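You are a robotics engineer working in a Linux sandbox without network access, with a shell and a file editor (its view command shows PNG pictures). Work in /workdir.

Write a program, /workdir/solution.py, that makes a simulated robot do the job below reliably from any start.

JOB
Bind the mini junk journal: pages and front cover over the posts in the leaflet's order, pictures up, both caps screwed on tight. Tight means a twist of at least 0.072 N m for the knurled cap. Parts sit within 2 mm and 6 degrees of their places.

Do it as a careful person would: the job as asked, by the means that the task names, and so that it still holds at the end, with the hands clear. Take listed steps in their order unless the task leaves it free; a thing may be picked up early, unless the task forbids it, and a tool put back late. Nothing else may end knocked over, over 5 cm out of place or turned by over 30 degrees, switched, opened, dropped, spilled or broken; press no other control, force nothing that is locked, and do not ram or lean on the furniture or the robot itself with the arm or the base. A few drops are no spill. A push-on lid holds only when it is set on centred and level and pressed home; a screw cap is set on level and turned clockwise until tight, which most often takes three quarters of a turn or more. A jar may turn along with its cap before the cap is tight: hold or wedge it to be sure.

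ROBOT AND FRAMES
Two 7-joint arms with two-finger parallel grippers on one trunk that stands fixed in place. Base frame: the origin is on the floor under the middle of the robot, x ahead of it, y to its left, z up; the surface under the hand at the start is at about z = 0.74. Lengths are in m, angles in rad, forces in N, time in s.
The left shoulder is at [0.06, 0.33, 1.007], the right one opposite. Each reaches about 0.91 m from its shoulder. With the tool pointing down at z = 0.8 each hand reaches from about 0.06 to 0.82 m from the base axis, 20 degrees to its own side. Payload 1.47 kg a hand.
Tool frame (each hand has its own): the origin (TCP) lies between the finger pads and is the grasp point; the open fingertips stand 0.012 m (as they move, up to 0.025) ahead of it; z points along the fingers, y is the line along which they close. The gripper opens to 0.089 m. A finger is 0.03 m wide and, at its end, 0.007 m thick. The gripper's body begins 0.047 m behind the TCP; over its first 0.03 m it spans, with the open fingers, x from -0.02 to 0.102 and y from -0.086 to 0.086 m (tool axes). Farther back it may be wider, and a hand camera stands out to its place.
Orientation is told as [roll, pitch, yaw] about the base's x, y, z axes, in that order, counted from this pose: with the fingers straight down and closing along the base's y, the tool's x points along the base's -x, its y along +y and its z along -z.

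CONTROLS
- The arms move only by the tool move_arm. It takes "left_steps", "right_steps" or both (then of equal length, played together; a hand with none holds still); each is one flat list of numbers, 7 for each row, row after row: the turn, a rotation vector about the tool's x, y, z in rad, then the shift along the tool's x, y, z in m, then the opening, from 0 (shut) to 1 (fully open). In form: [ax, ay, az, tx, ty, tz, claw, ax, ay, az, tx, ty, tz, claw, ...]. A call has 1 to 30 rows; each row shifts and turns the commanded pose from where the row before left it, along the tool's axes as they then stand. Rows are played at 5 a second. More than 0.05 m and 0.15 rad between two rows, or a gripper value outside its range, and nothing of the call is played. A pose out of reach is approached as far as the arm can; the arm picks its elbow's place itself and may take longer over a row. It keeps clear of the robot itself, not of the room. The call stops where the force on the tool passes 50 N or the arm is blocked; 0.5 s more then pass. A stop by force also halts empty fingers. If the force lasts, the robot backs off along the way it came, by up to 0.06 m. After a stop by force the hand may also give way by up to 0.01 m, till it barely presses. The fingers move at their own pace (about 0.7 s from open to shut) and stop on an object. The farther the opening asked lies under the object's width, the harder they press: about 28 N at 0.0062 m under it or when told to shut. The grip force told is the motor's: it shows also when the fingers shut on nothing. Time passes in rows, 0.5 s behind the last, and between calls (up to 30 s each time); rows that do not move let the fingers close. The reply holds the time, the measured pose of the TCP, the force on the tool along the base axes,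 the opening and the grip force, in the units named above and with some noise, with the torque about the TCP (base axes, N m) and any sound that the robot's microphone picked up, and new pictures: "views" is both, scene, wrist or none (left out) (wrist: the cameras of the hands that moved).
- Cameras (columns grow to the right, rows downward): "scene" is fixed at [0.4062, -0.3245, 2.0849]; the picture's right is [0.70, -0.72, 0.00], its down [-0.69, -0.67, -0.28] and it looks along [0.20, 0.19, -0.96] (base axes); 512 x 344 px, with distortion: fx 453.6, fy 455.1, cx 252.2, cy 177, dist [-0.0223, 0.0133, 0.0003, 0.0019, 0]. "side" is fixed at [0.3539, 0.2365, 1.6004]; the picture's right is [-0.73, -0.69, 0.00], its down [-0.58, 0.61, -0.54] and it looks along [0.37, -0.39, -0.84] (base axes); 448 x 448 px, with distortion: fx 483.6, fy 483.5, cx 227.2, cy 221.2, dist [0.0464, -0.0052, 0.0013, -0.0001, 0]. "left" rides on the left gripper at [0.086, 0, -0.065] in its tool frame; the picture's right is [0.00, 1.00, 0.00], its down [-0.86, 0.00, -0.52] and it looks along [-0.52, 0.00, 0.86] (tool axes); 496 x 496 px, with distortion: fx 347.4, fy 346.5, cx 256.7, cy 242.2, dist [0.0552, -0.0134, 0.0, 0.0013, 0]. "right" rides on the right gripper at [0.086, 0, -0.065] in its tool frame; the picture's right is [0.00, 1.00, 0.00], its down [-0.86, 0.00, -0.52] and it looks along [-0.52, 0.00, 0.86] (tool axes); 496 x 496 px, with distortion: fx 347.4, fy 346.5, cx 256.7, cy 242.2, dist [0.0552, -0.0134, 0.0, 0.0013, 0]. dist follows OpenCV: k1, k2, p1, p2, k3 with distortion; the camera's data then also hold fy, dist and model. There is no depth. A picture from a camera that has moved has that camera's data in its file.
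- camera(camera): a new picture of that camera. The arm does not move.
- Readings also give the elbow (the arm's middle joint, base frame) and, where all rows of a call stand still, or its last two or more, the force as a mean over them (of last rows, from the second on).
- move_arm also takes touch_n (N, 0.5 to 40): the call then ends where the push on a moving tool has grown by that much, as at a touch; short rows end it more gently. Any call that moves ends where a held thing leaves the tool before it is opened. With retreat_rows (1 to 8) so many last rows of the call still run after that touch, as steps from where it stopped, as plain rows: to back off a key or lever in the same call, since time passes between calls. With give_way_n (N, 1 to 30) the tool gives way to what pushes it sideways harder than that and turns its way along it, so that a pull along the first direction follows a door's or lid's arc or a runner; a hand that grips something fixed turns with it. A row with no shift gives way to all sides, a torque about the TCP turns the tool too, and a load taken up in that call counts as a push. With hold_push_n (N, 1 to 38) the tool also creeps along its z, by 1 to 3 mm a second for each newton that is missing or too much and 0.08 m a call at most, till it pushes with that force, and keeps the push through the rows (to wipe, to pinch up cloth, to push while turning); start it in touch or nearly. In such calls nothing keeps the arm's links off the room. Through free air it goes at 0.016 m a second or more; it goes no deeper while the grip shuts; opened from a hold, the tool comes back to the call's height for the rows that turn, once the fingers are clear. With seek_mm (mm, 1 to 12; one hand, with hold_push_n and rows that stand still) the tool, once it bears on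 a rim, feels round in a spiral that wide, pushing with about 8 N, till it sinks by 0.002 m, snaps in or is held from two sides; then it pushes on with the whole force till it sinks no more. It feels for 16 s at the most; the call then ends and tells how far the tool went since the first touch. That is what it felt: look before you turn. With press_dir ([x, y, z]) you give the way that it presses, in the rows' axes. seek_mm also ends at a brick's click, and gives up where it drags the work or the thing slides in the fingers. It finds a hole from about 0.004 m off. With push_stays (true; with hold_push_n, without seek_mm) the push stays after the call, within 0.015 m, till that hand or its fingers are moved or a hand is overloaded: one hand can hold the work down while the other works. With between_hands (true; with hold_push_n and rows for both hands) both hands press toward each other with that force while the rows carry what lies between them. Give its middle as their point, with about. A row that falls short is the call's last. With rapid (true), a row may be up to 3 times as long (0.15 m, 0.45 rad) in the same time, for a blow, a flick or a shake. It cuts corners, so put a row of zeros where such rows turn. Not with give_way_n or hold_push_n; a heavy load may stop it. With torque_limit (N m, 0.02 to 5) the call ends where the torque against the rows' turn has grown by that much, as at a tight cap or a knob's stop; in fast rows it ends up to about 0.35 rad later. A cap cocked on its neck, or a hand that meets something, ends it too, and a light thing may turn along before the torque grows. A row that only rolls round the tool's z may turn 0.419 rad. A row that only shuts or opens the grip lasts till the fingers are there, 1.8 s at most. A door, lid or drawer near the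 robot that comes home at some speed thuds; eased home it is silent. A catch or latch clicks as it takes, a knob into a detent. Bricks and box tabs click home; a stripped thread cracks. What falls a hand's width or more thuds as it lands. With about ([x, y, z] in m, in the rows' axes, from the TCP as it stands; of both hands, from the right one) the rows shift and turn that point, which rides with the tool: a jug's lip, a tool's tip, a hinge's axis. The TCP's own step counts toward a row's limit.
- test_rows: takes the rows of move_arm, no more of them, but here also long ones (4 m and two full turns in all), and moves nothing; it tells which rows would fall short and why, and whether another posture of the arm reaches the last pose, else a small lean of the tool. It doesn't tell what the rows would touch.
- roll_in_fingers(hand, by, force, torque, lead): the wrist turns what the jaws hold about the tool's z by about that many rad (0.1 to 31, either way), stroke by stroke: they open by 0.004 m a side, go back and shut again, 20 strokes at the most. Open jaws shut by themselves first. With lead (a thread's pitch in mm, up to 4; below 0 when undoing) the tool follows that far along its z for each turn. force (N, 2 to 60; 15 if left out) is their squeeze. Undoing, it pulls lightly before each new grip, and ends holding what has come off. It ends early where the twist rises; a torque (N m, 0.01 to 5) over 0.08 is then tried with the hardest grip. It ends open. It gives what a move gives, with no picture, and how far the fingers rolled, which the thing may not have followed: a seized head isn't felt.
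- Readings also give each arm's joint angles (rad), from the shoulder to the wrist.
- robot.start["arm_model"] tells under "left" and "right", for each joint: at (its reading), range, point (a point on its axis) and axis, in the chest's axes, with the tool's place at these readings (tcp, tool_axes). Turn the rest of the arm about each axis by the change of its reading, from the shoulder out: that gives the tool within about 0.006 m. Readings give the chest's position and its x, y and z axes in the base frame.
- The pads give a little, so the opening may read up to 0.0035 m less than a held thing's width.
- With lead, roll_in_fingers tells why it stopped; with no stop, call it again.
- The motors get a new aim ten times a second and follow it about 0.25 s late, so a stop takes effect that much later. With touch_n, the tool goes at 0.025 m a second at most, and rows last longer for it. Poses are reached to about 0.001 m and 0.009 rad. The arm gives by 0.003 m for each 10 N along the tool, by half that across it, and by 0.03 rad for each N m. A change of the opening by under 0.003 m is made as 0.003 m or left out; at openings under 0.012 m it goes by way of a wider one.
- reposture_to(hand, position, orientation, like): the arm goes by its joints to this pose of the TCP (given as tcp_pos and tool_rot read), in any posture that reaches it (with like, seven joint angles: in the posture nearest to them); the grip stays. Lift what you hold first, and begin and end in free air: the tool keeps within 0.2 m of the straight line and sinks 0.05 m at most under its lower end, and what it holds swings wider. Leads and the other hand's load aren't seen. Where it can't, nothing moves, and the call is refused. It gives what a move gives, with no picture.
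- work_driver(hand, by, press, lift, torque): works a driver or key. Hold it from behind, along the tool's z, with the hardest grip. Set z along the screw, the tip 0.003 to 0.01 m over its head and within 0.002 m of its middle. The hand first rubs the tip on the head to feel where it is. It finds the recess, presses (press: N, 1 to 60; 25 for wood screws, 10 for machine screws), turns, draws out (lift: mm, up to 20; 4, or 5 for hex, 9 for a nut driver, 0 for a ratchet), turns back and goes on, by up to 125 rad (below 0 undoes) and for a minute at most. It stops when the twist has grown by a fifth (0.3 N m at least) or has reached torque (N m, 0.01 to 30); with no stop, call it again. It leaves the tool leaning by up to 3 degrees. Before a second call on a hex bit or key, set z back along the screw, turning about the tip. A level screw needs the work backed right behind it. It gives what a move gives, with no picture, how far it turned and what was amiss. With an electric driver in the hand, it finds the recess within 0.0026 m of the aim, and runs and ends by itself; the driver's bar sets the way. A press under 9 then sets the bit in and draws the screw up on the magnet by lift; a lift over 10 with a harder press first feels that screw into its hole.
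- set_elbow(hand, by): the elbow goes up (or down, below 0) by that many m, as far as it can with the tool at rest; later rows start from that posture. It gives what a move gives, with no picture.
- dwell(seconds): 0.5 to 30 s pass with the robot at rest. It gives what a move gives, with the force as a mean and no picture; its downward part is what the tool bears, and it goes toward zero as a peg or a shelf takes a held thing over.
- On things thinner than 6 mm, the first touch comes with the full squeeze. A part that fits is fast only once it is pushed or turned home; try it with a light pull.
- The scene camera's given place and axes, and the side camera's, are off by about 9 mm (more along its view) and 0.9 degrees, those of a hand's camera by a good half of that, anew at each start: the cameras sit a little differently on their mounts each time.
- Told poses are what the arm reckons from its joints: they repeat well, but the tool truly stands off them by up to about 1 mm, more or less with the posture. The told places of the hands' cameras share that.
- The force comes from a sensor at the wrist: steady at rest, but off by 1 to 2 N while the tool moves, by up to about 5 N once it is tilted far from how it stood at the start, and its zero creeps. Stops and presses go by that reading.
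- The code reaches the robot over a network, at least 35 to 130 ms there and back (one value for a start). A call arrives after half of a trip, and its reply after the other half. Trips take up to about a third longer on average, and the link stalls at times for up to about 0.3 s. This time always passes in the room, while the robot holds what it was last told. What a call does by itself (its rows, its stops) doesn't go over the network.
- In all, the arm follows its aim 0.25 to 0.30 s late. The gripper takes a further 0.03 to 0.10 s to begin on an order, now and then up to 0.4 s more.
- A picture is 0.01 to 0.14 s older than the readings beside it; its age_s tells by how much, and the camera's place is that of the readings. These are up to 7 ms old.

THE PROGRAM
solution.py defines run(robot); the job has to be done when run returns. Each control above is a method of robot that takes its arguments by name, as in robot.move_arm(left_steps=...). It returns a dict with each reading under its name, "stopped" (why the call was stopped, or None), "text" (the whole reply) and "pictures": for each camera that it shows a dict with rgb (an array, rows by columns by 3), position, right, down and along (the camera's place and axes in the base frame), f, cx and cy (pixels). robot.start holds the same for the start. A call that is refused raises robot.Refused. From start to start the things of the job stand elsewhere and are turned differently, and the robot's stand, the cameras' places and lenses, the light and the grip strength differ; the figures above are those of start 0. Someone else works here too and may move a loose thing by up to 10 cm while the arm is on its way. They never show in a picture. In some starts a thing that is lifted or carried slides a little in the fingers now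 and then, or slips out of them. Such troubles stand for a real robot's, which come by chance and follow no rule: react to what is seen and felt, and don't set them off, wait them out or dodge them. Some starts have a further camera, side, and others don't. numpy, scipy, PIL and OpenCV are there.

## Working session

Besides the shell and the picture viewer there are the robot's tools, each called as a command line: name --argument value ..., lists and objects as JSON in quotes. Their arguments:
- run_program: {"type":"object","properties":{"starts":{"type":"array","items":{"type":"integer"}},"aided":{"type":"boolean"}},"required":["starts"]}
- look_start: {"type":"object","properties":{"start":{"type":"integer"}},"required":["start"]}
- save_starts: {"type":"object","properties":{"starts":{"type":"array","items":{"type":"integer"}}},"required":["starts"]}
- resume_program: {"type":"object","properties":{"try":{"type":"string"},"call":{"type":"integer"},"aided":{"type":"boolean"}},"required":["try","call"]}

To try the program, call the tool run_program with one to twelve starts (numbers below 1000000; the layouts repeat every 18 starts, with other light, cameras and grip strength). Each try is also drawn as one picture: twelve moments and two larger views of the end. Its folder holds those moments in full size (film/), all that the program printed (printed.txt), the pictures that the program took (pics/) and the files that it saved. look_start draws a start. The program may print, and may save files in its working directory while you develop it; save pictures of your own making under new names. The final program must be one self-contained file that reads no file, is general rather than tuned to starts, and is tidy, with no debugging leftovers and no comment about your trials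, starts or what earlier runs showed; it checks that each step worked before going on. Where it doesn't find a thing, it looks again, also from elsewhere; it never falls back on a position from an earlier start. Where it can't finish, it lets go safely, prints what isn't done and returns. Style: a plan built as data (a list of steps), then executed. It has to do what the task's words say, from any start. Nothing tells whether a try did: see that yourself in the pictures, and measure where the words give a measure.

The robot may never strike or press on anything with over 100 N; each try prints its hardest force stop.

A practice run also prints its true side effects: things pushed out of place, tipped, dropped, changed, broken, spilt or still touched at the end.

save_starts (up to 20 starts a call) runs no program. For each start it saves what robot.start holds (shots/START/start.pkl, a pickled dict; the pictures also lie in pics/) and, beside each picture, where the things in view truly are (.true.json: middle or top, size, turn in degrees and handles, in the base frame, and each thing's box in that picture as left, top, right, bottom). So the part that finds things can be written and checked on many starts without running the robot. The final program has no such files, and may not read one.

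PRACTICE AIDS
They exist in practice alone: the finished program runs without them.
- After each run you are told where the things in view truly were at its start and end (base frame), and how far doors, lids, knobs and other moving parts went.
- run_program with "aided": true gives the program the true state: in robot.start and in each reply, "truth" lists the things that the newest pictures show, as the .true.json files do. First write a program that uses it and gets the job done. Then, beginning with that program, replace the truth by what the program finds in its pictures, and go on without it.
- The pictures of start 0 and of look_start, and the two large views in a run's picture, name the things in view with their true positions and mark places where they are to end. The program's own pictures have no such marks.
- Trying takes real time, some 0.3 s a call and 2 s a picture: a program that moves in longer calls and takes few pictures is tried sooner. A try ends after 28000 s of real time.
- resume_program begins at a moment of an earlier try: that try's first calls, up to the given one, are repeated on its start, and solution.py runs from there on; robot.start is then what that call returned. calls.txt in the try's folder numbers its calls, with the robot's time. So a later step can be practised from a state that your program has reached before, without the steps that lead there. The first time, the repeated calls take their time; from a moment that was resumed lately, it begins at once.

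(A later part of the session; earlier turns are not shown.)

View /workdir/runs/048_start3013/film.png

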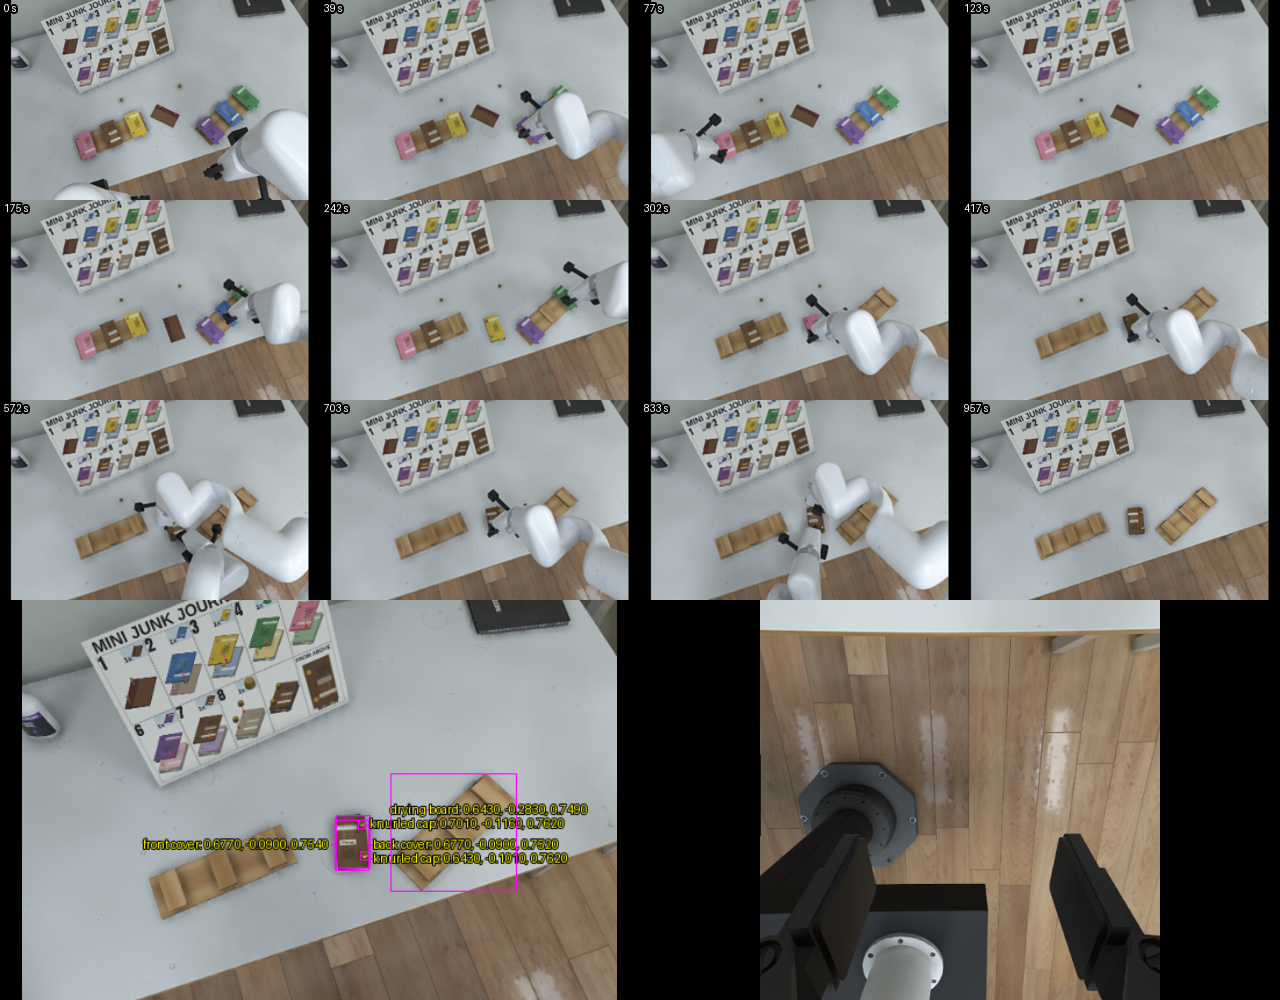

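View /workdir/runs/048_start3010/film.png

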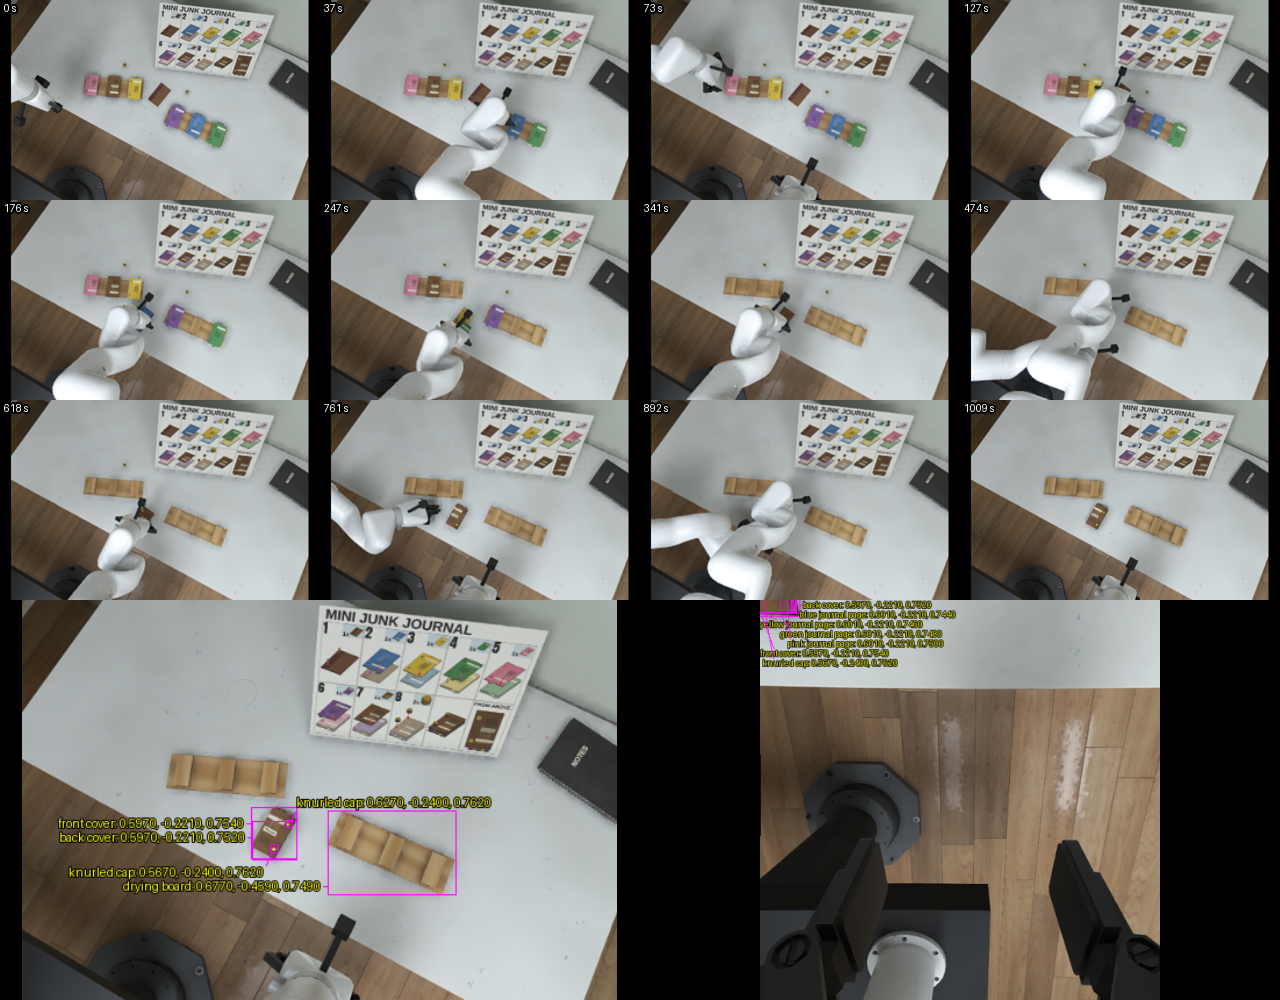

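```bash
cd /workdir && ls runs/048_start3013 runs/048_start3013/film && sed -n 420,900p solution.py
```

```text
runs/048_start3013:
calls.txt
film
film.png
pics
printed.txt
solution.py

runs/048_start3013/film:
00_0s.png
01_39s.png
02_77s.png
03_123s.png
04_175s.png
05_242s.png
06_302s.png
07_417s.png
08_572s.png
09_703s.png
10_833s.png
11_957s.png
    return tuple(np.vstack(parts) for parts in zip(*edge_sets))


@dataclass
class Edges:
    """Model points (in a thing's frame) matched with edges of one picture."""
    view: View
    points: np.ndarray
    pixels: np.ndarray
    normals: np.ndarray
    found: np.ndarray
    visible: np.ndarray

    def misses(self, pose, mount=None):
        pixels = self.view.project(apply(pose, self.points), mount)
        return np.sum((pixels - self.pixels) * self.normals, axis=1)

    def support(self, pose, within=0.8, halo=0.0):
        """The share of the visible outline that lies on an edge, or `halo` pixels inside one."""
        hits = self.found & (np.abs(self.misses(pose) + halo) < within)
        return hits.sum() / max(self.visible.sum(), len(hits) / 2)


def match_edges(view, model, pose, reach, mask=None):
    """Looks across the outline for the strongest edge within `reach` pixels; with `mask`,
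    for the place where that mask ends."""
    points, tangents, outward = model(apply(np.linalg.inv(pose), view.eye))
    pixels = view.project(apply(pose, points))
    along = view.project(apply(pose, points + 1e-4 * tangents)) - pixels
    along /= np.maximum(np.linalg.norm(along, axis=1, keepdims=True), 1e-9)
    normals = along[:, ::-1] * (1, -1)
    away = view.project(apply(pose, points + 1e-4 * outward)) - pixels
    normals *= np.where(np.sum(normals * away, axis=1) < 0, -1, 1)[:, None]
    steps = np.arange(-reach - 2, reach + 2.01, 0.5)
    lines = pixels[:, None] + steps[None, :, None] * normals[:, None]
    image = view.rgb if mask is None else mask
    profiles = sum(lookup(image, lines + k * along[:, None], cv2.INTER_CUBIC) for k in (-1, 0, 1)) / 3
    if mask is None:
        strength = np.linalg.norm(gaussian_filter1d(profiles, 1.5, axis=1, order=1), axis=2)
    else:
        strength = -100 * gaussian_filter1d(profiles, 3, axis=1, order=1)
    peak = 4 + np.argmax(strength[:, 4:-4], axis=1)
    before, top, after = (strength[np.arange(len(peak)), peak + k] for k in (-1, 0, 1))
    offset = steps[peak] + np.clip(0.25 * (before - after) / np.minimum(before - 2 * top + after, -1e-6), -1, 1)
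    edge = pixels + offset[:, None] * normals
    visible = lookup(view.clear, pixels) > 0.9
    found = visible & (top >= np.maximum(before, after)) & (top > (1.0 if mask is None else 3.0))
    return Edges(view, points, edge, normals, found & (lookup(view.clear, edge) > 0.9), visible)


def solve_pose(edges, pose, prior, slack, scale):
    """The pose that fits the edges best, held to `prior` as loosely as `slack` (six values)."""
    slack = np.asarray(slack)
    x = offset_of(np.linalg.inv(prior) @ pose)
    for _ in range(6):
        misses = edges.misses(prior @ nudge(x))
        slopes = np.array([edges.misses(prior @ nudge(x + d)) - misses for d in np.eye(6) * 1e-6]).T / 1e-6
        weights = edges.found / (1 + (misses / scale) ** 2) / scale ** 2
        matrix = slopes.T @ (slopes * weights[:, None]) + np.diag(slack ** -2.0)
        x -= np.linalg.solve(matrix, slopes.T @ (weights * misses) + x / slack ** 2)
    return prior @ nudge(x)


def fit(view, model, pose, slack, reaches, mask=None):
    """Fits a model from coarse to fine: (pose, edges)."""
    prior = pose
    for reach in reaches:
        edges = match_edges(view, model, pose, reach, mask)
        pose = solve_pose(edges, pose, prior, slack, max(0.35 if mask is None else 1.0, reach / 5))
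    return pose, edges


LYING = (0.02, 0.02, 0.02, 0.002, 0.002, 0.2)       # level, at any height
ON_LEVEL = (0.02, 0.02, 1e-5, 1e-4, 1e-4, 0.2)      # level, at a known height
SLIDING = (0.002, 0.002, 1e-5, 1e-4, 1e-4, 1e-4)    # only shifted a little on its level
LOOSE = (0.02, 0.02, 0.02, 0.15, 0.15, 0.2)         # may also be tilted


def sheet_model(sheet):
    def model(eye):
        outline = sheet_edges(sheet, eye)
        return outline if sheet.name == "back cover" else joined(outline, hole_edges())
    return model


def sheet_mask(view, sheet):
    mask = view.likeness(sheet.colour)
    return np.maximum(mask, view.likeness("maroon")) if sheet.name == "back cover" else mask


def corner_shows(view, sheet, pose):
    """Whether the spine, and the end that has no tab, are seen where the pose has them."""
    mask = sheet_mask(view, sheet)
    spine = np.linspace((-sheet.width / 2, -0.04, 0), (-sheet.width / 2, 0.04, 0), 20)
    end = np.linspace((-0.023, sheet.length / 2, 0), (-0.013, sheet.length / 2, 0), 10)
    return all(np.mean(view.sample(mask, apply(pose, points - outward))
                       - view.sample(mask, apply(pose, points + outward))) > 0.55
               for points, outward in ((spine, (-0.004, 0, 0)), (end, (0, 0.004, 0))))


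def hole_contrast(view, pose):
    """How plainly the holes (or posts) show at their places."""
    contrast = 0.0
    for hole in np.c_[HOLES, [0, 0]]:
        inner, outer = (np.log(view.sample(view.rgb, apply(pose, hole + r * ring(16))) + 10)
                        for r in (0.0018, 0.0045))
        contrast += np.linalg.norm(inner - np.median(outer, axis=0), axis=1).mean()
        contrast -= np.linalg.norm(outer - np.median(outer, axis=0), axis=1).mean()
    return contrast


def lace_share(view, sheet):
    """How much of the sheet's top face is pale, as the lace on its picture side is."""
    points = plane_grid((0, 0, 0), 1.0, 0.025) * (0.016, 0.042, 0) + (0.008, 0, 0)
    saturation = view.sample(view.saturation, apply(sheet.pose, points))
    return np.mean(saturation < 0.6 * np.median(saturation))


def fit_sheet(view, sheet, pose, slack, either_way=True):
    """Refines a rough pose of a sheet by its outline and holes: (pose, edges)."""
    pose, _ = fit(view, lambda eye: sheet_edges(sheet, eye), pose, slack, (20, 12, 6, 4),
                  sheet_mask(view, sheet))
    pose, _ = fit(view, lambda eye: sheet_edges(sheet, eye), pose, slack, (3, 2))
    other_way = pose @ flat_pose(0, 0, 0, np.pi)
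    if either_way and sheet.colour in PAGE_COLOURS and hole_contrast(view, other_way) > hole_contrast(view, pose):
        pose = other_way
    return fit(view, sheet_model(sheet), pose, slack, (2, 1.5))


def fit_on_any_level(view, sheet, centre):
    """Measures a sheet with a camera whose place is not well known: (pose, edges)."""
    rough = [search_sheet(view, sheet, centre + UP * rise, 0.03) for rise in (0.0, 0.012, -0.012)]
    fits = [fit_sheet(view, sheet, pose, LYING) for score, pose in rough if score > 0.5]
    if not fits:
        raise Trouble(f"the {sheet.name} is out of sight")
    return max(fits, key=lambda fitted: fitted[1].support(fitted[0]))


def post_tips(journal):
    """The tips of the posts, for the pose of the back cover."""
    return apply(journal, POST_TIPS)


def posts_model(posts):
    return lambda eye: joined(*(round_edges(POST_PROFILE, POST_TIPS[post], eye, False) for post in posts))


def cap_model(attitude="upright"):
    rotation = turn((0, {"upright": 0, "lying": np.pi / 2, "upside down": np.pi}[attitude], 0))
    return lambda eye: tuple(part @ rotation.T for part in round_edges(CAP_PROFILE, np.zeros(3), eye @ rotation))


def fit_cap(view, cap):
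    """Refines the pose of a cap on its level.  Returns the share of its outline that is found."""
    slack = (*ON_LEVEL[:5], 0.2 if cap.attitude == "lying" else 1e-4)
    cap.pose, edges = fit(view, cap_model(cap.attitude), cap.pose, slack, (6, 3, 2, 2), view.yellowness)
    return edges.support(cap.pose, halo=np.clip(-np.median(edges.misses(cap.pose)), 0.0, 1.2))


def knurl_heading(view, place):
    """The direction of the ridges on top of a cap that lies."""
    patch = np.log(view.sample(view.rgb, plane_grid(place + UP * 0.0055, 0.003, 0.0002)).sum(axis=2) + 30)
    along_x, along_y = np.gradient(patch)
    return np.angle(np.sum((along_x + 1j * along_y) ** 2)) / 2 + np.pi / 2


def recognise_cap(view, middle):
    """Tells from above whether the cap stands or lies."""
    heading = knurl_heading(view, middle)
    guesses = [Cap(flat_pose(*middle, heading))]
    guesses += [Cap(flat_pose(*middle, heading + swing), "lying") for swing in (0, np.pi)]
    scores = [fit_cap(view, guess) + 0.08 * (guess.attitude == "upright") for guess in guesses]
    if max(scores) < 0.5:
        return Cap(flat_pose(*middle, heading), "askew")
    return tell_ends_apart(view, guesses[np.argmax(scores)])


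def tell_ends_apart(view, cap):
    """Corrects which end of the cap is its head, by whether the end in view shows the dark bore."""
    eye, lying = apply(np.linalg.inv(cap.pose), view.eye), cap.attitude == "lying"
    end = cap.pose @ frame(turn((0, np.sign(eye[0]) * np.pi / 2 * lying, 0)))
    middles = plane_grid(UP * 0.006, 0.002 if lying else 0.001, 0.0005).reshape(-1, 1, 3)
    inner, outer = (view.sample(view.rgb, apply(end, middles + radius * ring(16))).sum(axis=2)
                    for radius in (0.0015, 0.0043))
    bore = np.percentile(np.log((outer + 10) / (inner + 10)), 25, axis=1).max() > 0.3
    if not lying:
        cap.attitude = "upside down" if bore else "upright"
    elif abs(eye[0]) > 0.35 * eye[2] and bore == (eye[0] > 0):
        cap.pose = cap.pose @ flat_pose(0, 0, 0, np.pi)
    return cap


def fit_small(view, model, pose, span, slack):
    """Fits a small model from the likeliest places within `span` of the pose: (pose, support)."""
    edges = match_edges(view, model, pose, 1)
    offsets = plane_grid((0, 0, 0), span, 0.0002)
    pixels = view.project(apply(pose, edges.points) + offsets.reshape(-1, 1, 3))
    logs = np.log(view.rgb + 20)
    contrast = np.linalg.norm(lookup(logs, pixels + edges.normals) - lookup(logs, pixels - edges.normals), axis=2)
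    score = np.sqrt(contrast).mean(axis=1).reshape(offsets.shape[:2])
    peaks = score == maximum_filter(score, 5)
    starts = [np.zeros(3), *offsets[peaks][np.argsort(-score[peaks])[:3]]]
    fits = [fit(view, model, shifted(pose, start), slack, (2, 1.5, 1.5)) for start in starts]
    fitted, edges = max(fits, key=lambda f: f[1].support(f[0]) - 0.3 * gap(f[0][:3, 3], pose[:3, 3]) / span)
    return fitted, edges.support(fitted)


def solve_mount(matches, pose, mount):
    """The camera's mount, and the pose of a sheet on a known level, that explain all views."""
    def unpack(x):
        return pose @ flat_pose(x[6], x[7], 0, x[8]), mount @ nudge(x[:6])

    def misses(x):
        return np.concatenate([m.misses(*unpack(x))[m.found] for m in matches] + [x[:6] / 0.02])
    return unpack(least_squares(misses, np.zeros(9), loss="soft_l1", f_scale=0.3, x_scale=1e-3).x)


# ---------------------------------------------------------------- the leaflet and the table

def colour_spots(view, colour):
    """Patches of full colour in a picture, as (ray, solid angle)."""
    full = view.saturation > 0.7 * np.hypot(*COLOURS[colour])
    mask = ((view.likeness(colour) * view.clear > 0.5) & full).astype(np.uint8)
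    mask = cv2.morphologyEx(mask, cv2.MORPH_CLOSE, np.ones((3, 3)))
    _, _, stats, middles = cv2.connectedComponentsWithStats(mask)
    spots = []
    for area, middle in zip(stats[1:, cv2.CC_STAT_AREA], middles[1:]):
        if area > 60:
            ray = view.ray(middle)
            spots.append((ray, area * (ray @ view.pose[:3, 2]) ** 3 / view.focal.prod()))
    return spots


def printed_pages(first, second, colour):
    """Where both views see a patch of the colour that stands above the table: (area, place)."""
    for (ray_a, size_a), (ray_b, size_b) in product(colour_spots(first, colour), colour_spots(second, colour)):
        a, b = np.linalg.lstsq(np.c_[ray_a, -ray_b], second.eye - first.eye, rcond=None)[0]
        on_a, on_b = first.eye + a * ray_a, second.eye + b * ray_b
        small, large = sorted((size_a * a * a, size_b * b * b))
        if (np.linalg.norm(on_a - on_b) < 0.008 and 0.25 < a < 0.9 and on_a[2] > TABLE_Z + 0.04
                and max(0.0005, large / 2) < small < 0.004):
            yield small, (on_a + on_b) / 2


@dataclass
class Leaflet:
    order: list
    middle: np.ndarray
    normal: np.ndarray

    def room(self, points):
        """How far the points are in front of the leaflet."""
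        offset = points - self.middle
        return np.where(np.linalg.norm(offset[..., :2], axis=-1) < 0.3, offset @ self.normal, 1.0)


def read_leaflet(first, second):
    """Each cell of the leaflet shows the page to add large and in full colour."""
    places = {}
    for colour in PAGE_COLOURS:
        prints = list(printed_pages(first, second, colour))
        if not prints:
            return None
        places[colour] = max(prints, key=lambda found: found[0])[1]
    points = np.array(list(places.values()))
    middle = points.mean(axis=0)
    normal = np.linalg.svd(points - middle)[2][2]
    normal *= np.sign(normal @ (first.eye - middle))
    if np.abs((points - middle) @ normal).max() > 0.008 or np.linalg.norm(points - middle, axis=1).max() > 0.25:
        return None
    top, rightward = points[:, 2].max(), np.cross(UP, normal)
    order = sorted(places, key=lambda colour: (places[colour][2] < top - 0.04, places[colour] @ rightward))
    return Leaflet(order, middle, normal)


class Table:
    """A map of the table top, made from pictures that look down on it."""
    STEP = 0.003

    def __init__(self, views, leaflet=None):
        self.grid = plane_grid((0.7, -0.1, TABLE_Z + 0.008), 0.6, self.STEP)
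        bare = np.any([view.sample(view.likeness("table") * view.clear, self.grid) > 0.5 for view in views], axis=0)
        _, labels, stats, _ = cv2.connectedComponentsWithStats(
            cv2.morphologyEx(bare.astype(np.uint8), cv2.MORPH_OPEN, np.ones((15, 15))))
        if len(stats) < 2:
            raise Trouble("the table is not in sight")
        areas = stats[1:, cv2.CC_STAT_AREA]
        expanses = np.isin(labels, 1 + np.flatnonzero(areas > areas.max() / 4)).astype(np.uint8)
        top = cv2.fillConvexPoly(np.zeros_like(expanses), cv2.convexHull(cv2.findNonZero(expanses)), 1)
        self.inland = self._distances(top)
        self.top = (top > 0) & (leaflet is None or leaflet.room(self.grid) > 0)
        specks = cv2.morphologyEx((~bare).astype(np.uint8), cv2.MORPH_OPEN, np.ones((3, 3)))
        self.free = self.top & (specks == 0)
        self.distance = self._distances(self.free) - self._distances(~self.free)

    def _distances(self, mask):
        return cv2.distanceTransform(mask.astype(np.uint8), cv2.DIST_L2, 5) * self.STEP

    def _cells(self, points):
        cells = np.rint((points[..., :2] - self.grid[0, 0, :2]) / self.STEP).astype(int)
        return tuple(np.moveaxis(np.clip(cells, 0, len(self.grid) - 1), -1, 0))

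    def covers(self, points):
        return self.top[self._cells(points)] & (self.from_edge(points) > 0.008)

    def room(self, points):
        """The distance to the nearest fixed thing, below 0 inside it."""
        return self.distance[self._cells(points)]

    def from_edge(self, points):
        return self.inland[self._cells(points)]

    def forget(self, thing, margin):
        """Takes a loose thing off the map."""
        taken = ~(self.free | (self.top & (thing.distance(self.grid) < margin)))
        self.free = cv2.morphologyEx(taken.astype(np.uint8), cv2.MORPH_OPEN, np.ones((3, 3))) == 0
        self.distance = self._distances(self.free) - self._distances(~self.free)

# ---------------------------------------------------------------- the arms

def tool_rotation(heading, lean):
    """The camera is on the side of `heading`, and the fingers lean that way."""
    return turn(UP * (heading + np.pi)) @ turn((0, lean, 0)) @ TOOL_DOWN


def heading_of(pose):
    return np.arctan2(pose[0, 1], -pose[1, 1])


def fingertip(opening):
    """How far the fingertips stand ahead of the TCP."""
    return np.sqrt(0.055 ** 2 - ((opening - 0.019) / 2) ** 2) - 0.0302


def grip_pose(point, heading, lean, width):
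    """The tool's pose for a grip over `point`, with the fingers reaching down to its height."""
    rotation = tool_rotation(heading, lean)
    heel = rotation @ (-FINGER_HALF_WIDTH, 0, fingertip(width))
    lead = min(FINGER_HALF_WIDTH, 0.0025 / max(np.tan(lean), 0.01))
    return frame(rotation, point - heel - lead * direction(heading))


def camera_pose(point, heading, lean, distance):
    """The tool's pose from which its camera looks straight at `point`."""
    rotation = tool_rotation(heading, lean)
    along = np.array([-np.sin(CAMERA_TILT), 0, np.cos(CAMERA_TILT)])
    return frame(rotation, point - rotation @ (CAMERA_PLACE + distance * along))


def overhead_pose(point, heading, lean, slant):
    """The tool's pose with its camera closely over `point`, or short of it by the angle `slant`."""
    rotation = tool_rotation(heading, lean)
    height = 0.033 + (rotation @ (CAMERA_PLACE - (-FINGER_HALF_WIDTH, 0, 0.02)))[2]
    return frame(rotation, point + height * (UP - np.tan(slant) * direction(heading)) - rotation @ CAMERA_PLACE)


def on_same_line(pose, other):
    """Whether the tool comes at the same place in the same way in both poses."""
    x, y, z = (other[:3, 3] - pose[:3, 3]) @ pose[:3, :3]
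    return np.hypot(x, y) < 0.012 and abs(z) < 0.13 and abs(pose[:3, 1] @ other[:3, 1]) > 0.97


def backed(pose, distance=0.07):
    return shifted(pose, -distance * pose[:3, 2])


def raised_to(pose, height):
    return shifted(pose, UP * max(height - pose[2, 3], 0.0))


def finger_points(pose, opening):
    """Points on the fingers' surface, near their ends."""
    return apply(pose, [(x, side * (opening / 2 + share * (0.007 + 0.3 * back)), fingertip(opening) - back)
                        for x in np.linspace(-FINGER_HALF_WIDTH, FINGER_HALF_WIDTH, 5) for side in (-1, 1)
                        for share in (0, 1) for back in (0, 0.01, 0.02, 0.035)])


class Arm:
    """An arm with its gripper and camera.  `aim` is the pose that was last commanded."""

    def __init__(self, robot, side):
        self.robot, self.side, self.reading = robot, side, robot.start
        model = robot.start["arm_model"][side]
        chest = frame(np.array(robot.start["chest axes"]).T, robot.start["chest position"])
        self.rest_angles, self.limits = np.array(model["at"]), np.array(model["range"])
        self.pivots, self.axes = apply(chest, model["point"]), np.array(model["axis"]) @ chest[:3, :3].T
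        self.rest_pose = frame(self.pose[:3, :3], apply(chest, model["tcp"]))
        self.shoulder = self.pivots[0]
        self.aim, self.trust = self.pose, 1
        self.opening = FULL_OPENING
        self.mount, self.cast = np.eye(4), None
        self.parked = False
        self.refused = []       # poses to which it found no way

    def read(self, name):
        return np.array(self.reading[f"{self.side}_{name}"])

    @property
    def pose(self):
        return frame(Rotation.from_euler("xyz", self.read("tool_rot")).as_matrix() @ TOOL_DOWN, self.read("tcp_pos"))

    @property
    def width(self):
        return float(self.read("grip_width"))

    @property
    def is_gripping(self):
        return self.width > self.opening + 0.001

    def bearing(self, point):
        return np.arctan2(point[1] - self.shoulder[1], point[0] - self.shoulder[0])

    def stretch(self, pose):
        """The distance from the shoulder to the wrist that the pose asks for."""
        offset = pose[:3, 3] - 0.247 * pose[:3, 2] - self.shoulder
        along = offset @ pose[:3, 2]
        return np.hypot(np.linalg.norm(offset - along * pose[:3, 2]) - 0.076, along)

    def forward(self, angles):
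        """The tool's pose and its Jacobian at these joint angles."""
        link, axes, pivots = np.eye(4), [], []
        for axis, pivot, change in zip(self.axes, self.pivots, angles - self.rest_angles):
            axes.append(link[:3, :3] @ axis)
            pivots.append(apply(link, pivot))
            rotation = turn(axis * change)
            link = link @ frame(rotation, pivot - rotation @ pivot)
        pose = link @ self.rest_pose
        return pose, np.vstack([np.cross(axes, pose[:3, 3] - pivots).T, 0.3 * np.transpose(axes)])

    def posture(self, pose):
        """Joint angles for the pose, with the elbow up and the wrist not wound."""
        bearing, sense = self.bearing(pose[:3, 3]), np.sign(self.axes[0, 2])
        angles = np.array([sense * bearing, 0.3, 0, 1.5, 0, 1.2, sense * wrap(bearing - heading_of(pose))])
        for iteration in range(100):
            reached, jacobian = self.forward(angles)
            error = np.r_[pose[:3, 3] - reached[:3, 3], 0.3 * turn_vector(pose[:3, :3] @ reached[:3, :3].T)]
            inverse = jacobian.T @ np.linalg.inv(jacobian @ jacobian.T + 1e-4 * np.eye(6))
            wish = -0.3 * angles * np.array([0, 0, 1, 0, 0, 0, 0]) * (iteration < 60)
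            change = inverse @ error + wish - inverse @ jacobian @ wish
            angles += change * min(1.0, 0.3 / max(np.abs(change).max(), 1e-9))
            angles = np.clip(angles, self.limits[:, 0] + 0.03, self.limits[:, 1] - 0.03)
        return angles

    def is_at(self, pose, within):
        miss = offset_of(np.linalg.inv(pose) @ self.pose)
        return np.linalg.norm(miss[:3]) < within and np.linalg.norm(miss[3:]) < 10 * within

    def play(self, steps, options):
        """Plays steps (turn and shift) in as few calls as may be, up to a stop."""
        rows = [[*step, min(self.opening / FULL_OPENING, 1.0)] for step in steps]
        for first in range(0, len(rows), 30):
            numbers = [float(value) for row in rows[first:first + 30] for value in row]
            try:
                self.reading = self.robot.move_arm(**{f"{self.side}_steps": numbers}, **options)
            except self.robot.Refused as refusal:
                raise Trouble(f"a move was refused ({refusal})") from refusal
            if self.reading["stopped"]:
                return

    def move(self, pose, opening=None, stride=0.04, twist=0.14, rest=0, within=0.003, **options):
        """Moves in a straight line.  Tells whether the tool got there."""
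        self.parked = False
        self.opening = self.opening if opening is None else opening
        shift, spin = np.split(offset_of(np.linalg.inv(self.aim) @ pose), 2)
        count = int(max(np.linalg.norm(shift) / stride, np.linalg.norm(spin) / twist)) + 1
        steps = [np.r_[spin, turn(-spin * k / count) @ shift] / count for k in range(count)]
        self.play(steps + [np.zeros(6)] * rest, options)
        pressing = "hold_push_n" in options
        if not (pressing or self.reading["stopped"] or self.is_at(pose, within)):
            self.play([np.zeros(6)] * 3, options)
        if pressing or self.reading["stopped"] or not self.is_at(pose, within):
            self.aim, self.trust = self.pose, 1
            return False
        self.aim = pose
        return True

    def go(self, pose, opening=None, **options):
        if not self.move(pose, opening, **options):
            raise Trouble(self.reading["stopped"] or f"the {self.side} arm fell short of a pose")

    def set_opening(self, opening):
```

```bash
cd /workdir && sed -n 900,1330p solution.py
```

```text
    def set_opening(self, opening):
        self.go(self.aim, opening, rest=2, within=DEFLECTION)

    def rise(self, height):
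        if self.aim[2, 3] < height - 0.002:
            self.go(raised_to(self.aim, height))

    def travel(self, pose):
        """Goes to the pose through the free air above the table, into an easy posture."""
        self.rise(TRAVEL_Z)
        self.parked = False
        above = raised_to(pose, TRAVEL_Z)
        orientation = Rotation.from_matrix(above[:3, :3] @ TOOL_DOWN).as_euler("xyz")
        try:
            self.reading = self.robot.reposture_to(hand=self.side, position=above[:3, 3].tolist(),
                                                   orientation=orientation.tolist(), like=self.posture(above).tolist())
        except self.robot.Refused:
            self.refused.append(pose)
            self.go(above)
        else:
            if self.reading["stopped"] or np.linalg.norm(self.pose[:3, 3] - above[:3, 3]) > 0.004:
                self.aim, self.trust = self.pose, 1
                raise Trouble(self.reading["stopped"] or f"the {self.side} arm fell short of a pose")
            self.aim, self.trust = above, 5
        if above[2, 3] > pose[2, 3]:
            self.go(pose)

    def carry(self, pose):
        """Goes straight to the pose, or by way of a new posture where the joints run out."""
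        if not self.move(pose, stride=0.025, twist=0.1):
            if self.reading["stopped"]:
                raise Trouble(self.reading["stopped"])
            self.travel(pose)

    def look(self, pose=None, opening=None):
        """Takes a picture at rest, and takes the drift out of `aim`."""
        self.go(self.aim if pose is None else pose, opening, rest=3, views="wrist")
        self.trust += 1
        self.aim = self.aim @ nudge(offset_of(np.linalg.inv(self.aim) @ self.pose) * max(1 / self.trust, 0.2))
        picture = self.reading["pictures"][self.side]
        self.cast = colour_cast(picture) if self.cast is None else self.cast
        return View(picture, self.mount, self.cast)

    def park(self):
        if not self.parked:
            self.travel(frame(tool_rotation(0, 0.2), (0.4, 1.3 * self.shoulder[1], 1.0)))
            self.parked = True

# ---------------------------------------------------------------- the job

class Binder:
    """Knows where the parts are, and carries out the steps of the plan."""

    def __init__(self, robot):
        self.arms = [Arm(robot, "right"), Arm(robot, "left")]
        self.back = Sheet("back cover", "brown", 0.056, 0.096, 0.003)
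        self.front = Sheet("front cover", "brown", 0.056, 0.096, 0.003)
        self.pages = {colour: Sheet(f"{colour} page", colour, 0.0544, 0.094, 0.002) for colour in PAGE_COLOURS}
        self.stack = [self.back]
        self.loose_caps = []
        self.bare_posts = [0, 1]
        self.tight_posts = []
        self.turned = [0.0, 0.0]
        self.far_post = 0
        self.leaflet = self.table = None
        self.taken = None       # the arm that holds something, and the pose where it took it
        self.failed_grips = []
        self.failed_targets = []        # pages on which a camera could not be calibrated
        self.doubts = []
        self.surveys = 0

    @property
    def stack_height(self):
        """How far the top of the stack lies over the back cover's."""
        return sum(sheet.thickness for sheet in self.stack[1:])

    @property
    def stack_top(self):
        return self.back.pose[2, 3] + self.stack_height

    @property
    def loose_sheets(self):
        bound = [sheet.name for sheet in self.stack]
        return [sheet for sheet in (*self.pages.values(), self.front) if sheet.name not in bound]

    def use(self, arm):
        for other in self.arms:
            if other is not arm:
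                other.park()

    # ------------------------------------------------------------ getting one's bearings

    def overview(self, arm):
        """A picture of the arm's half of the table, from another place at each survey."""
        dx, dy = ((0.02, 0), (0.1, 0.07), (0.05, -0.08))[self.surveys % 3]
        middle = (0.6 + dx, (0.06 if arm.side == "left" else -0.36) + dy, TABLE_Z)
        self.use(arm)
        arm.travel(camera_pose(middle, 0, 0.62, 0.43))
        return arm.look(opening=FULL_OPENING)

    def calibrate(self, arm):
        """Finds how the arm's camera truly sits, from eight views of the nearest page."""
        view = self.overview(arm)
        level = TABLE_Z + RISER_HEIGHT + 0.002
        found = [(*search_sheet(view, page, np.array([0.66, view.eye[1], level]), 0.25), page)
                 for page in self.pages.values()]
        found = [(pose, page) for score, pose, page in found if score > 0.72]
        if not found:
            self.surveys += 1
            raise Trouble("no page is in sight")
        pose, page = min(found, key=lambda item: gap(item[0][:3, 3], arm.shoulder)
                         + 0.1 * self.failed_targets.count(item[1].name))
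        self.failed_targets.append(page.name)
        centre, matches = pose[:3, 3], []
        for swing, lean, distance, offset in CALIBRATION_VIEWS:
            heading = arm.bearing(centre) + swing
            spot = camera_pose(centre + turn(UP * heading) @ (*offset, 0), heading, lean, distance)
            if arm.stretch(spot) < FULL_STRETCH:
                (arm.carry if matches else arm.travel)(spot)
                pose, edges = fit_on_any_level(arm.look(), page, centre)
                matches.append(edges)
        pose, mount = flat_pose(*pose[:2, 3], level, yaw_of(pose)), arm.mount
        for _ in range(2):
            pose, mount = solve_mount(matches, pose, mount)
            for edges in matches:
                edges.view.mount = mount
            matches = [match_edges(edges.view, sheet_model(page), pose, 2) for edges in matches]
        supports = [edges.support(pose, 1.3) for edges in matches]
        if sum(support > 0.6 for support in supports) < 5:
            raise Trouble("the views of the page do not agree")
        arm.mount = mount
        self.failed_targets.pop()

    def study_leaflet(self):
        views = []
        for index, x, y in READING_PLACES:
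            arm = self.arms[index]
            self.use(arm)
            arm.travel(frame(tool_rotation(0, 1.3), (x, y, 1.08)))
            views.append(arm.look(opening=FULL_OPENING))
            for first, second in combinations(views, 2):
                self.leaflet = read_leaflet(first, second)
                if self.leaflet:
                    return
        raise Trouble("the leaflet could not be read")

    def survey(self):
        """Maps the table, and finds the journal and all that is still to be added to it."""
        views = [self.overview(arm) for arm in self.arms]
        self.surveys += 1
        self.table = Table(views, self.leaflet)
        top, last_seen = self.stack[-1], self.back.pose
        for sheet in (top, *self.loose_sheets):
            level = TABLE_Z + (0.003 + self.stack_height if sheet is top else RISER_HEIGHT + sheet.thickness)
            found = [(*search_sheet(view, sheet, np.array([0.68, view.eye[1], level]), 0.33, self.table.covers), view)
                     for view in views]
            score, pose, view = max(found, key=lambda item: item[0])
            sheet.pose = fit_sheet(view, sheet, pose, ON_LEVEL)[0] if score > 0.6 else None
            sheet.home = sheet.pose if sheet.home is None else sheet.home
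        self.back.pose = None if top.pose is None else shifted(top.pose, -UP * self.stack_height)
        if last_seen is not None and any(sheet.overlaps(last_seen) for sheet in self.loose_sheets):
            self.back.pose = last_seen
        if self.back.pose is None:
            raise Trouble("the back cover is not in sight")
        self.loose_caps = []
        for view in views:
            for place in search_caps(view, np.array([0.7, view.eye[1], TABLE_Z + CAP_WIDTH / 2]), 0.35):
                self.note_cap(view, place)
        self.table.forget(self.back, 0.01)
        for cap in self.loose_caps:
            self.table.forget(cap, 0.004)

    def note_cap(self, view, place):
        """Takes a brass spot for a loose cap, unless it is known or belongs to something else."""
        known = [cap.place for cap in self.loose_caps]
        known += [tip for post, tip in enumerate(post_tips(self.back.pose)) if post not in self.bare_posts]
        on_cover = view.on_level(place, self.stack_top + CAP_WIDTH / 2)
        if self.back.distance(on_cover) < 0 and not self.loose_sheets:
            place = on_cover
        elif any(sheet.pose is not None and sheet.distance(place) < 0.003 for sheet in (self.back, *self.loose_sheets)):
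            return
        if self.table.covers(place) and all(gap(place, other) > 0.0115 for other in known):
            self.loose_caps.append(Cap(frame(position=place)))

    def locate_sheet(self, view, sheet, *slacks):
        """Measures a sheet near where it was last seen, as freely as it takes."""
        score, rough = search_sheet(view, sheet, sheet.pose[:3, 3], 0.04)
        sheet.pose, best = None, 0.4
        for slack in slacks:
            if score > 0.45 and best < 0.75:
                pose, edges = fit_sheet(view, sheet, rough, slack)
                if edges.support(pose) > best:
                    sheet.pose, best = pose, edges.support(pose)
        if sheet.pose is None:
            raise Trouble(f"the {sheet.name} is not where it was")

    def measure_posts(self, view, posts, slack):
        """Corrects the journal's pose by these bare posts."""
        pose, support = fit_small(view, posts_model(posts), self.back.pose, 0.0025, slack)
        if support < 0.45:
            raise Trouble("the posts are not where they were")
        self.back.pose = flat_pose(*pose[:3, 3], yaw_of(pose))

    def locate_journal(self, arm=None):
        if self.back.pose is None:
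            self.survey()
        top, centre = self.stack[-1], self.back.pose[:3, 3]
        arm = arm or min(self.arms, key=lambda arm: gap(centre, arm.shoulder))
        top.pose = flat_pose(*centre[:2], TABLE_Z + 0.003 + self.stack_height, yaw_of(self.back.pose))
        spots = [camera_pose(centre, arm.bearing(centre), lean, 0.18) for lean in (0.4, 0.55, 0.7, 0.9)]
        self.use(arm)
        arm.travel(next((spot for spot in spots if self.strain(arm, spot) < np.inf), spots[-1]))
        view = arm.look(opening=SHEET_OPENING)
        self.back.pose = None if top is not self.back else top.pose
        self.locate_sheet(view, top, ON_LEVEL)
        self.back.pose = shifted(top.pose, -UP * self.stack_height)
        return view

    # ------------------------------------------------------------ choosing grips and places

    def room(self, points, but=None):
        """How far the points stay from all things, but for the journal or the cap named."""
        things = [(self.table.room(points), TABLE_Z + RISER_HEIGHT + 0.003)]
        things += [(cap.distance(points), cap.place[2] + CAP_WIDTH / 2) for cap in self.loose_caps if cap is not but]
        if but is not self.back:
            things.append((self.back.distance(points), self.stack_top))
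            for post, tip in enumerate(post_tips(self.back.pose)):
                width, top = (POST_WIDTH, tip[2]) if post in self.bare_posts else (CAP_WIDTH, tip[2] + CAP_WIDTH / 2)
                things.append((np.linalg.norm((points - tip)[..., :2], axis=-1) - width / 2, top))
        return min(np.maximum(beside, 3 * (points[..., 2] - top)).min() for beside, top in things)

    def strain(self, arm, pose, opening=None, thing=None):
        """How awkward a pose is, infinite where it is impossible.  With an opening, the
        fingers need room beside the thing."""
        stretch = arm.stretch(pose)
        if stretch > FULL_STRETCH or self.leaflet.room(apply(pose, HAND_CORNERS)).min() < 0.008:
            return np.inf
        strain = 15 * max(stretch - 0.61, 0) + 0.15 * wrap(heading_of(pose) - arm.bearing(pose[:3, 3])) ** 2
        strain += 0.5 * np.arccos(min(-pose[2, 2], 1.0))
        strain += 2 * sum(on_same_line(pose, failed) for failed in self.failed_grips + arm.refused)
        if opening:
            strain += 400 * max(0.005 - self.room(finger_points(pose, opening), thing), 0)
        return strain

    def spot_cost(self, journal, least_room=0.002):
        """How badly a pose of the journal suits the work that is left."""
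        room = self.room(apply(journal, WORK_AREA if self.loose_sheets else COVER_AREA), self.back)
        inland = self.table.from_edge(journal[:3, 3])
        if room < least_room or inland < 0.075 + least_room or abs(journal[2, 3] - TABLE_Z - 0.003) > 0.003:
            return np.inf
        heading = yaw_of(journal) + np.pi / 2 + np.pi * self.far_post
        wanted_room = 0.012 if self.loose_sheets else 0.025
        cost = 2 * wrap(heading) ** 2 + 60 * max(wanted_room - room, 0) + 20 * max(0.11 - inland, 0)
        for arm in self.arms:
            cost += min(self.strain(arm, grip_pose(journal[:3, 3], heading, lean, 0.055)) for lean in LEANS)
        return cost + min(self.screwing_strain(arm, post_tips(journal)[self.far_post]) for arm in self.arms)

    def screwing_strain(self, arm, tip):
        return max(self.strain(arm, grip_pose(tip, arm.bearing(tip) + swing, 0, CAP_WIDTH))
                   for swing in (-STROKE / 2, 0, STROKE / 2))

    def sheet_grip(self, sheet):
        """The best arm, and its tool's pose in the sheet's level frame, to bring a sheet to the posts."""
        on_journal = sheet.overlaps(self.back.pose)
        on_risers = (abs(sheet.pose[2, 3] - sheet.thickness - TABLE_Z - RISER_HEIGHT) < 0.0014
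                     and tilt_of(sheet.pose) < LEVEL and not on_journal)
        if on_risers:
            depth, leans, shifts = min(GRIP_DEPTH, POST_TIPS[0, 2] - self.stack_height - 0.008), LEANS, (0.0,)
        else:
            depth, leans, shifts = -0.0003 if on_journal else 0.0003, LEANS[:3], np.linspace(-0.036, 0.036, 5)
        seat = shifted(self.back.pose, UP * (self.stack_height + 0.007))
        options = []
        for arm, heading, lean, shift in product(self.arms, (np.pi / 2, -np.pi / 2), leans, shifts):
            point = np.array([0, shift, shift * sheet.pose[2, 1] - sheet.thickness - depth])
            grip = grip_pose(point, heading, lean, sheet.span)
            beside = apply(sheet.level_pose, [point + (side * (sheet.span / 2 + 0.014), along, 0)
                                              for side in (-1, 1) for along in (-0.012, 0.012)])
            cost = 1.2 * self.strain(arm, sheet.level_pose @ grip) + self.strain(arm, seat @ grip) + 25 * abs(shift)
            options.append((cost + (0 if on_risers else 0.6 * np.sum(self.table.room(beside) < 0)), arm, grip))
        return best_of(options, f"the {sheet.name} is out of reach")

    # ------------------------------------------------------------ taking and letting go

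    def take(self, arm, grip, width, name):
        """Lowers the open fingers round a thing, grips it, and checks its width."""
        self.failed_grips.append(grip)
        arm.go(backed(grip, 0.04), width + SIDE_PLAY)
        if not arm.move(grip, stride=0.01, touch_n=4, rest=1) and arm.pose[2, 3] - grip[2, 3] > 0.002:
            raise Trouble(f"the fingers met something on their way to the {name}")
        arm.set_opening(width - 0.0045 if width > 2 * CAP_WIDTH else 0.0)
        self.check_held(arm, width, name)
        self.failed_grips.pop()
        self.taken = (arm, arm.pose)

    def check_held(self, arm, width, name):
        if not width - 0.0025 < arm.width < width + (0.006 if name == "cap" else 0.002):
            self.taken = None
            raise Trouble(f"the {name} is not between the fingers")

    def release(self, arm):
        arm.set_opening(arm.width + SIDE_PLAY)
        self.taken = None
        arm.go(backed(arm.aim, 0.03), stride=0.015)

    def let_go_safely(self):
        """Puts back what a hand still holds, and draws both hands up."""
        if self.taken and self.taken[0].is_gripping:
            arm, source = self.taken
            self.taken = None
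            arm.move(raised_to(arm.aim, source[2, 3] + CARRY_LIFT))
            arm.move(shifted(source, UP * CARRY_LIFT), stride=0.025)
            arm.move(source, stride=0.01, touch_n=4)
        self.taken = None
        for arm in self.arms:
            if arm.aim[2, 3] < TRAVEL_Z - 0.005:
                if arm.is_gripping:
                    arm.move(arm.aim, min(arm.width + SIDE_PLAY, FULL_OPENING), rest=2, within=DEFLECTION)
                arm.move(raised_to(backed(arm.aim, 0.02), TRAVEL_Z))

    # ------------------------------------------------------------ the journal's place

    def lay_out_journal(self, far_post):
        """Lays the journal lengthwise where both hands can work on it, this post farthest."""
        self.far_post = far_post
        for slack in (0.4, 2.0, 2.0, 2.0):
            self.locate_journal()
            spots = [flat_pose(x, y, TABLE_Z + 0.003, heading - np.pi / 2 - np.pi * far_post) for x, y, heading in
                     product(np.arange(0.5, 0.77, 0.012), np.arange(-0.28, 0.2, 0.012), (-0.3, -0.15, 0, 0.15, 0.3))]
            options = [(self.spot_cost(spot) + gap(spot[:3, 3], self.back.pose[:3, 3]), spot) for spot in spots]
            spot, = best_of(options, "there is no room to work")
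            if self.spot_cost(self.back.pose, -0.003) < self.spot_cost(spot) + slack:
                return
            self.shift_journal(spot)
        raise Trouble("the journal did not come to its place")

    def check_journal(self, arm=None):
        """Measures the journal, and lays it out again if it has been moved to a bad place."""
        self.locate_journal(arm)
        if self.spot_cost(self.back.pose, -0.005) > 4:
            self.lay_out_journal(self.far_post)
            self.locate_journal(arm)

    def shift_journal(self, spot):
        """Carries the journal by a post or a tight cap to the spot, or turns it part of the way."""
        height = max(POST_TIPS[0, 2] - 0.014, self.stack_height + CAP_GRIP_HEIGHT)
        width = CAP_WIDTH if self.tight_posts else POST_WIDTH
        swing = wrap(yaw_of(spot) - yaw_of(self.back.pose))
        options = []
        for arm, post, heading, lean, share in product(self.arms, self.tight_posts or self.bare_posts,
                                                       np.arange(16) * np.pi / 8, (0.0, *LEANS), (1.0, 0.5, 0.0)):
            grip = grip_pose(np.array([*HOLES[post], height]), heading, lean, width)
            goal = flat_pose(*spot[:3, 3], yaw_of(self.back.pose) + share * swing)
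            cost = sum(self.strain(arm, pose @ grip, width + SIDE_PLAY, self.back) for pose in (self.back.pose, goal))
            cost += 3 * (1 - share) + 500 * max(0.004 - self.room(apply(goal, COVER_AREA), self.back), 0)
            options.append((cost, arm, grip, goal))
        arm, grip, goal = best_of(options, "the journal is out of reach")
        self.use(arm)
        source, self.back.pose = self.back.pose, None
        arm.travel(backed(source @ grip))
        self.take(arm, source @ grip, width, "journal")
        grip = np.linalg.inv(source) @ arm.pose
        goal = flat_pose(*goal[:2, 3], source[2, 3], yaw_of(goal))
        arm.go(shifted(arm.aim, UP * CARRY_LIFT), stride=0.015)
        start = heading_of(arm.aim) - arm.bearing(goal[:3, 3])
        swing = wrap(heading_of(goal @ grip) - arm.bearing(goal[:3, 3])) - wrap(start)
        for share in (0.0, 0.33, 0.67, 1.0):
            arm.carry(flat_pose(*goal[:2, 3], source[2, 3] + CARRY_LIFT, yaw_of(source) + share * swing) @ grip)
            self.check_held(arm, width, "journal")
        arm.move(goal @ grip, stride=0.01, touch_n=4)
        self.release(arm)
        self.back.pose = goal

    # ------------------------------------------------------------ pages and front cover

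    def add_sheet(self, sheet):
        if sheet.pose is None or self.back.pose is None:
            self.survey()
            if sheet.pose is None:
                raise Trouble(f"the {sheet.name} is not in sight")
        if not sheet.overlaps(self.back.pose):
            self.check_journal(self.sheet_grip(sheet)[0])
        arm, grip = self.approach_sheet(sheet)
        holes = apply(sheet.pose, np.c_[HOLES, [0, 0]])
        if max(map(gap, holes, post_tips(self.back.pose))) < 0.0025:
            self.press_down(arm, sheet, heading_of(sheet.level_pose @ grip))
        elif tilt_of(sheet.pose) > LEVEL or abs(grip[1, 3]) > 0.015:
            self.take_home(arm, sheet, grip)
            raise Trouble(f"the {sheet.name} had fallen, and is put back")
        else:
            self.thread(arm, sheet, self.lift_sheet(arm, sheet, grip))
            self.release(arm)
        self.check_seated(arm, sheet)
        self.stack.append(sheet)

    def approach_sheet(self, sheet):
        """Brings a hand over a sheet and measures it from there: (arm, grip)."""
        for _ in range(3):
            arm, grip = self.sheet_grip(sheet)
            expected = sheet.pose
            self.use(arm)
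            arm.travel(backed(sheet.level_pose @ grip))
            view = arm.look(opening=SHEET_OPENING)
            self.locate_sheet(view, sheet, LYING, LOOSE)
            moved = offset_of(np.linalg.inv(expected) @ sheet.pose)
            if np.all(np.abs(moved) < (0.008, 0.008, 0.0014, LEVEL, LEVEL, 0.15)):
                break
        if lace_share(view, sheet) < 0.04:
            raise Trouble(f"the {sheet.name} lies with its picture down")
        return arm, grip

    def lift_sheet(self, arm, sheet, grip):
        """Takes a sheet by its long edges and lifts it.  Returns its pose in the tool's frame."""
        source, span, sheet.pose = sheet.level_pose, sheet.span, None
        self.take(arm, source @ grip, span, sheet.name)
        grip = np.linalg.inv(source) @ arm.pose
        grip[0, 3] = 0.0
        arm.go(raised_to(arm.aim, TABLE_Z + CARRY_LIFT + RISER_HEIGHT + grip[2, 3]), stride=0.012)
        return np.linalg.inv(grip)

    def take_home(self, arm, sheet, grip):
        """Puts a sheet that has fallen askew back where it lay at first."""
        self.lift_sheet(arm, sheet, grip)
        goal = min((sheet.home @ flat_pose(0, 0, 0, swing) @ grip for swing in (0, np.pi)),
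                   key=lambda pose: self.strain(arm, pose))
        arm.carry(shifted(goal, UP * CARRY_LIFT))
        arm.move(goal, stride=0.01, touch_n=2)
        self.release(arm)

    def press_down(self, arm, sheet, heading):
        """Presses between the posts on a sheet that hangs on them."""
        sheet.pose = None
```

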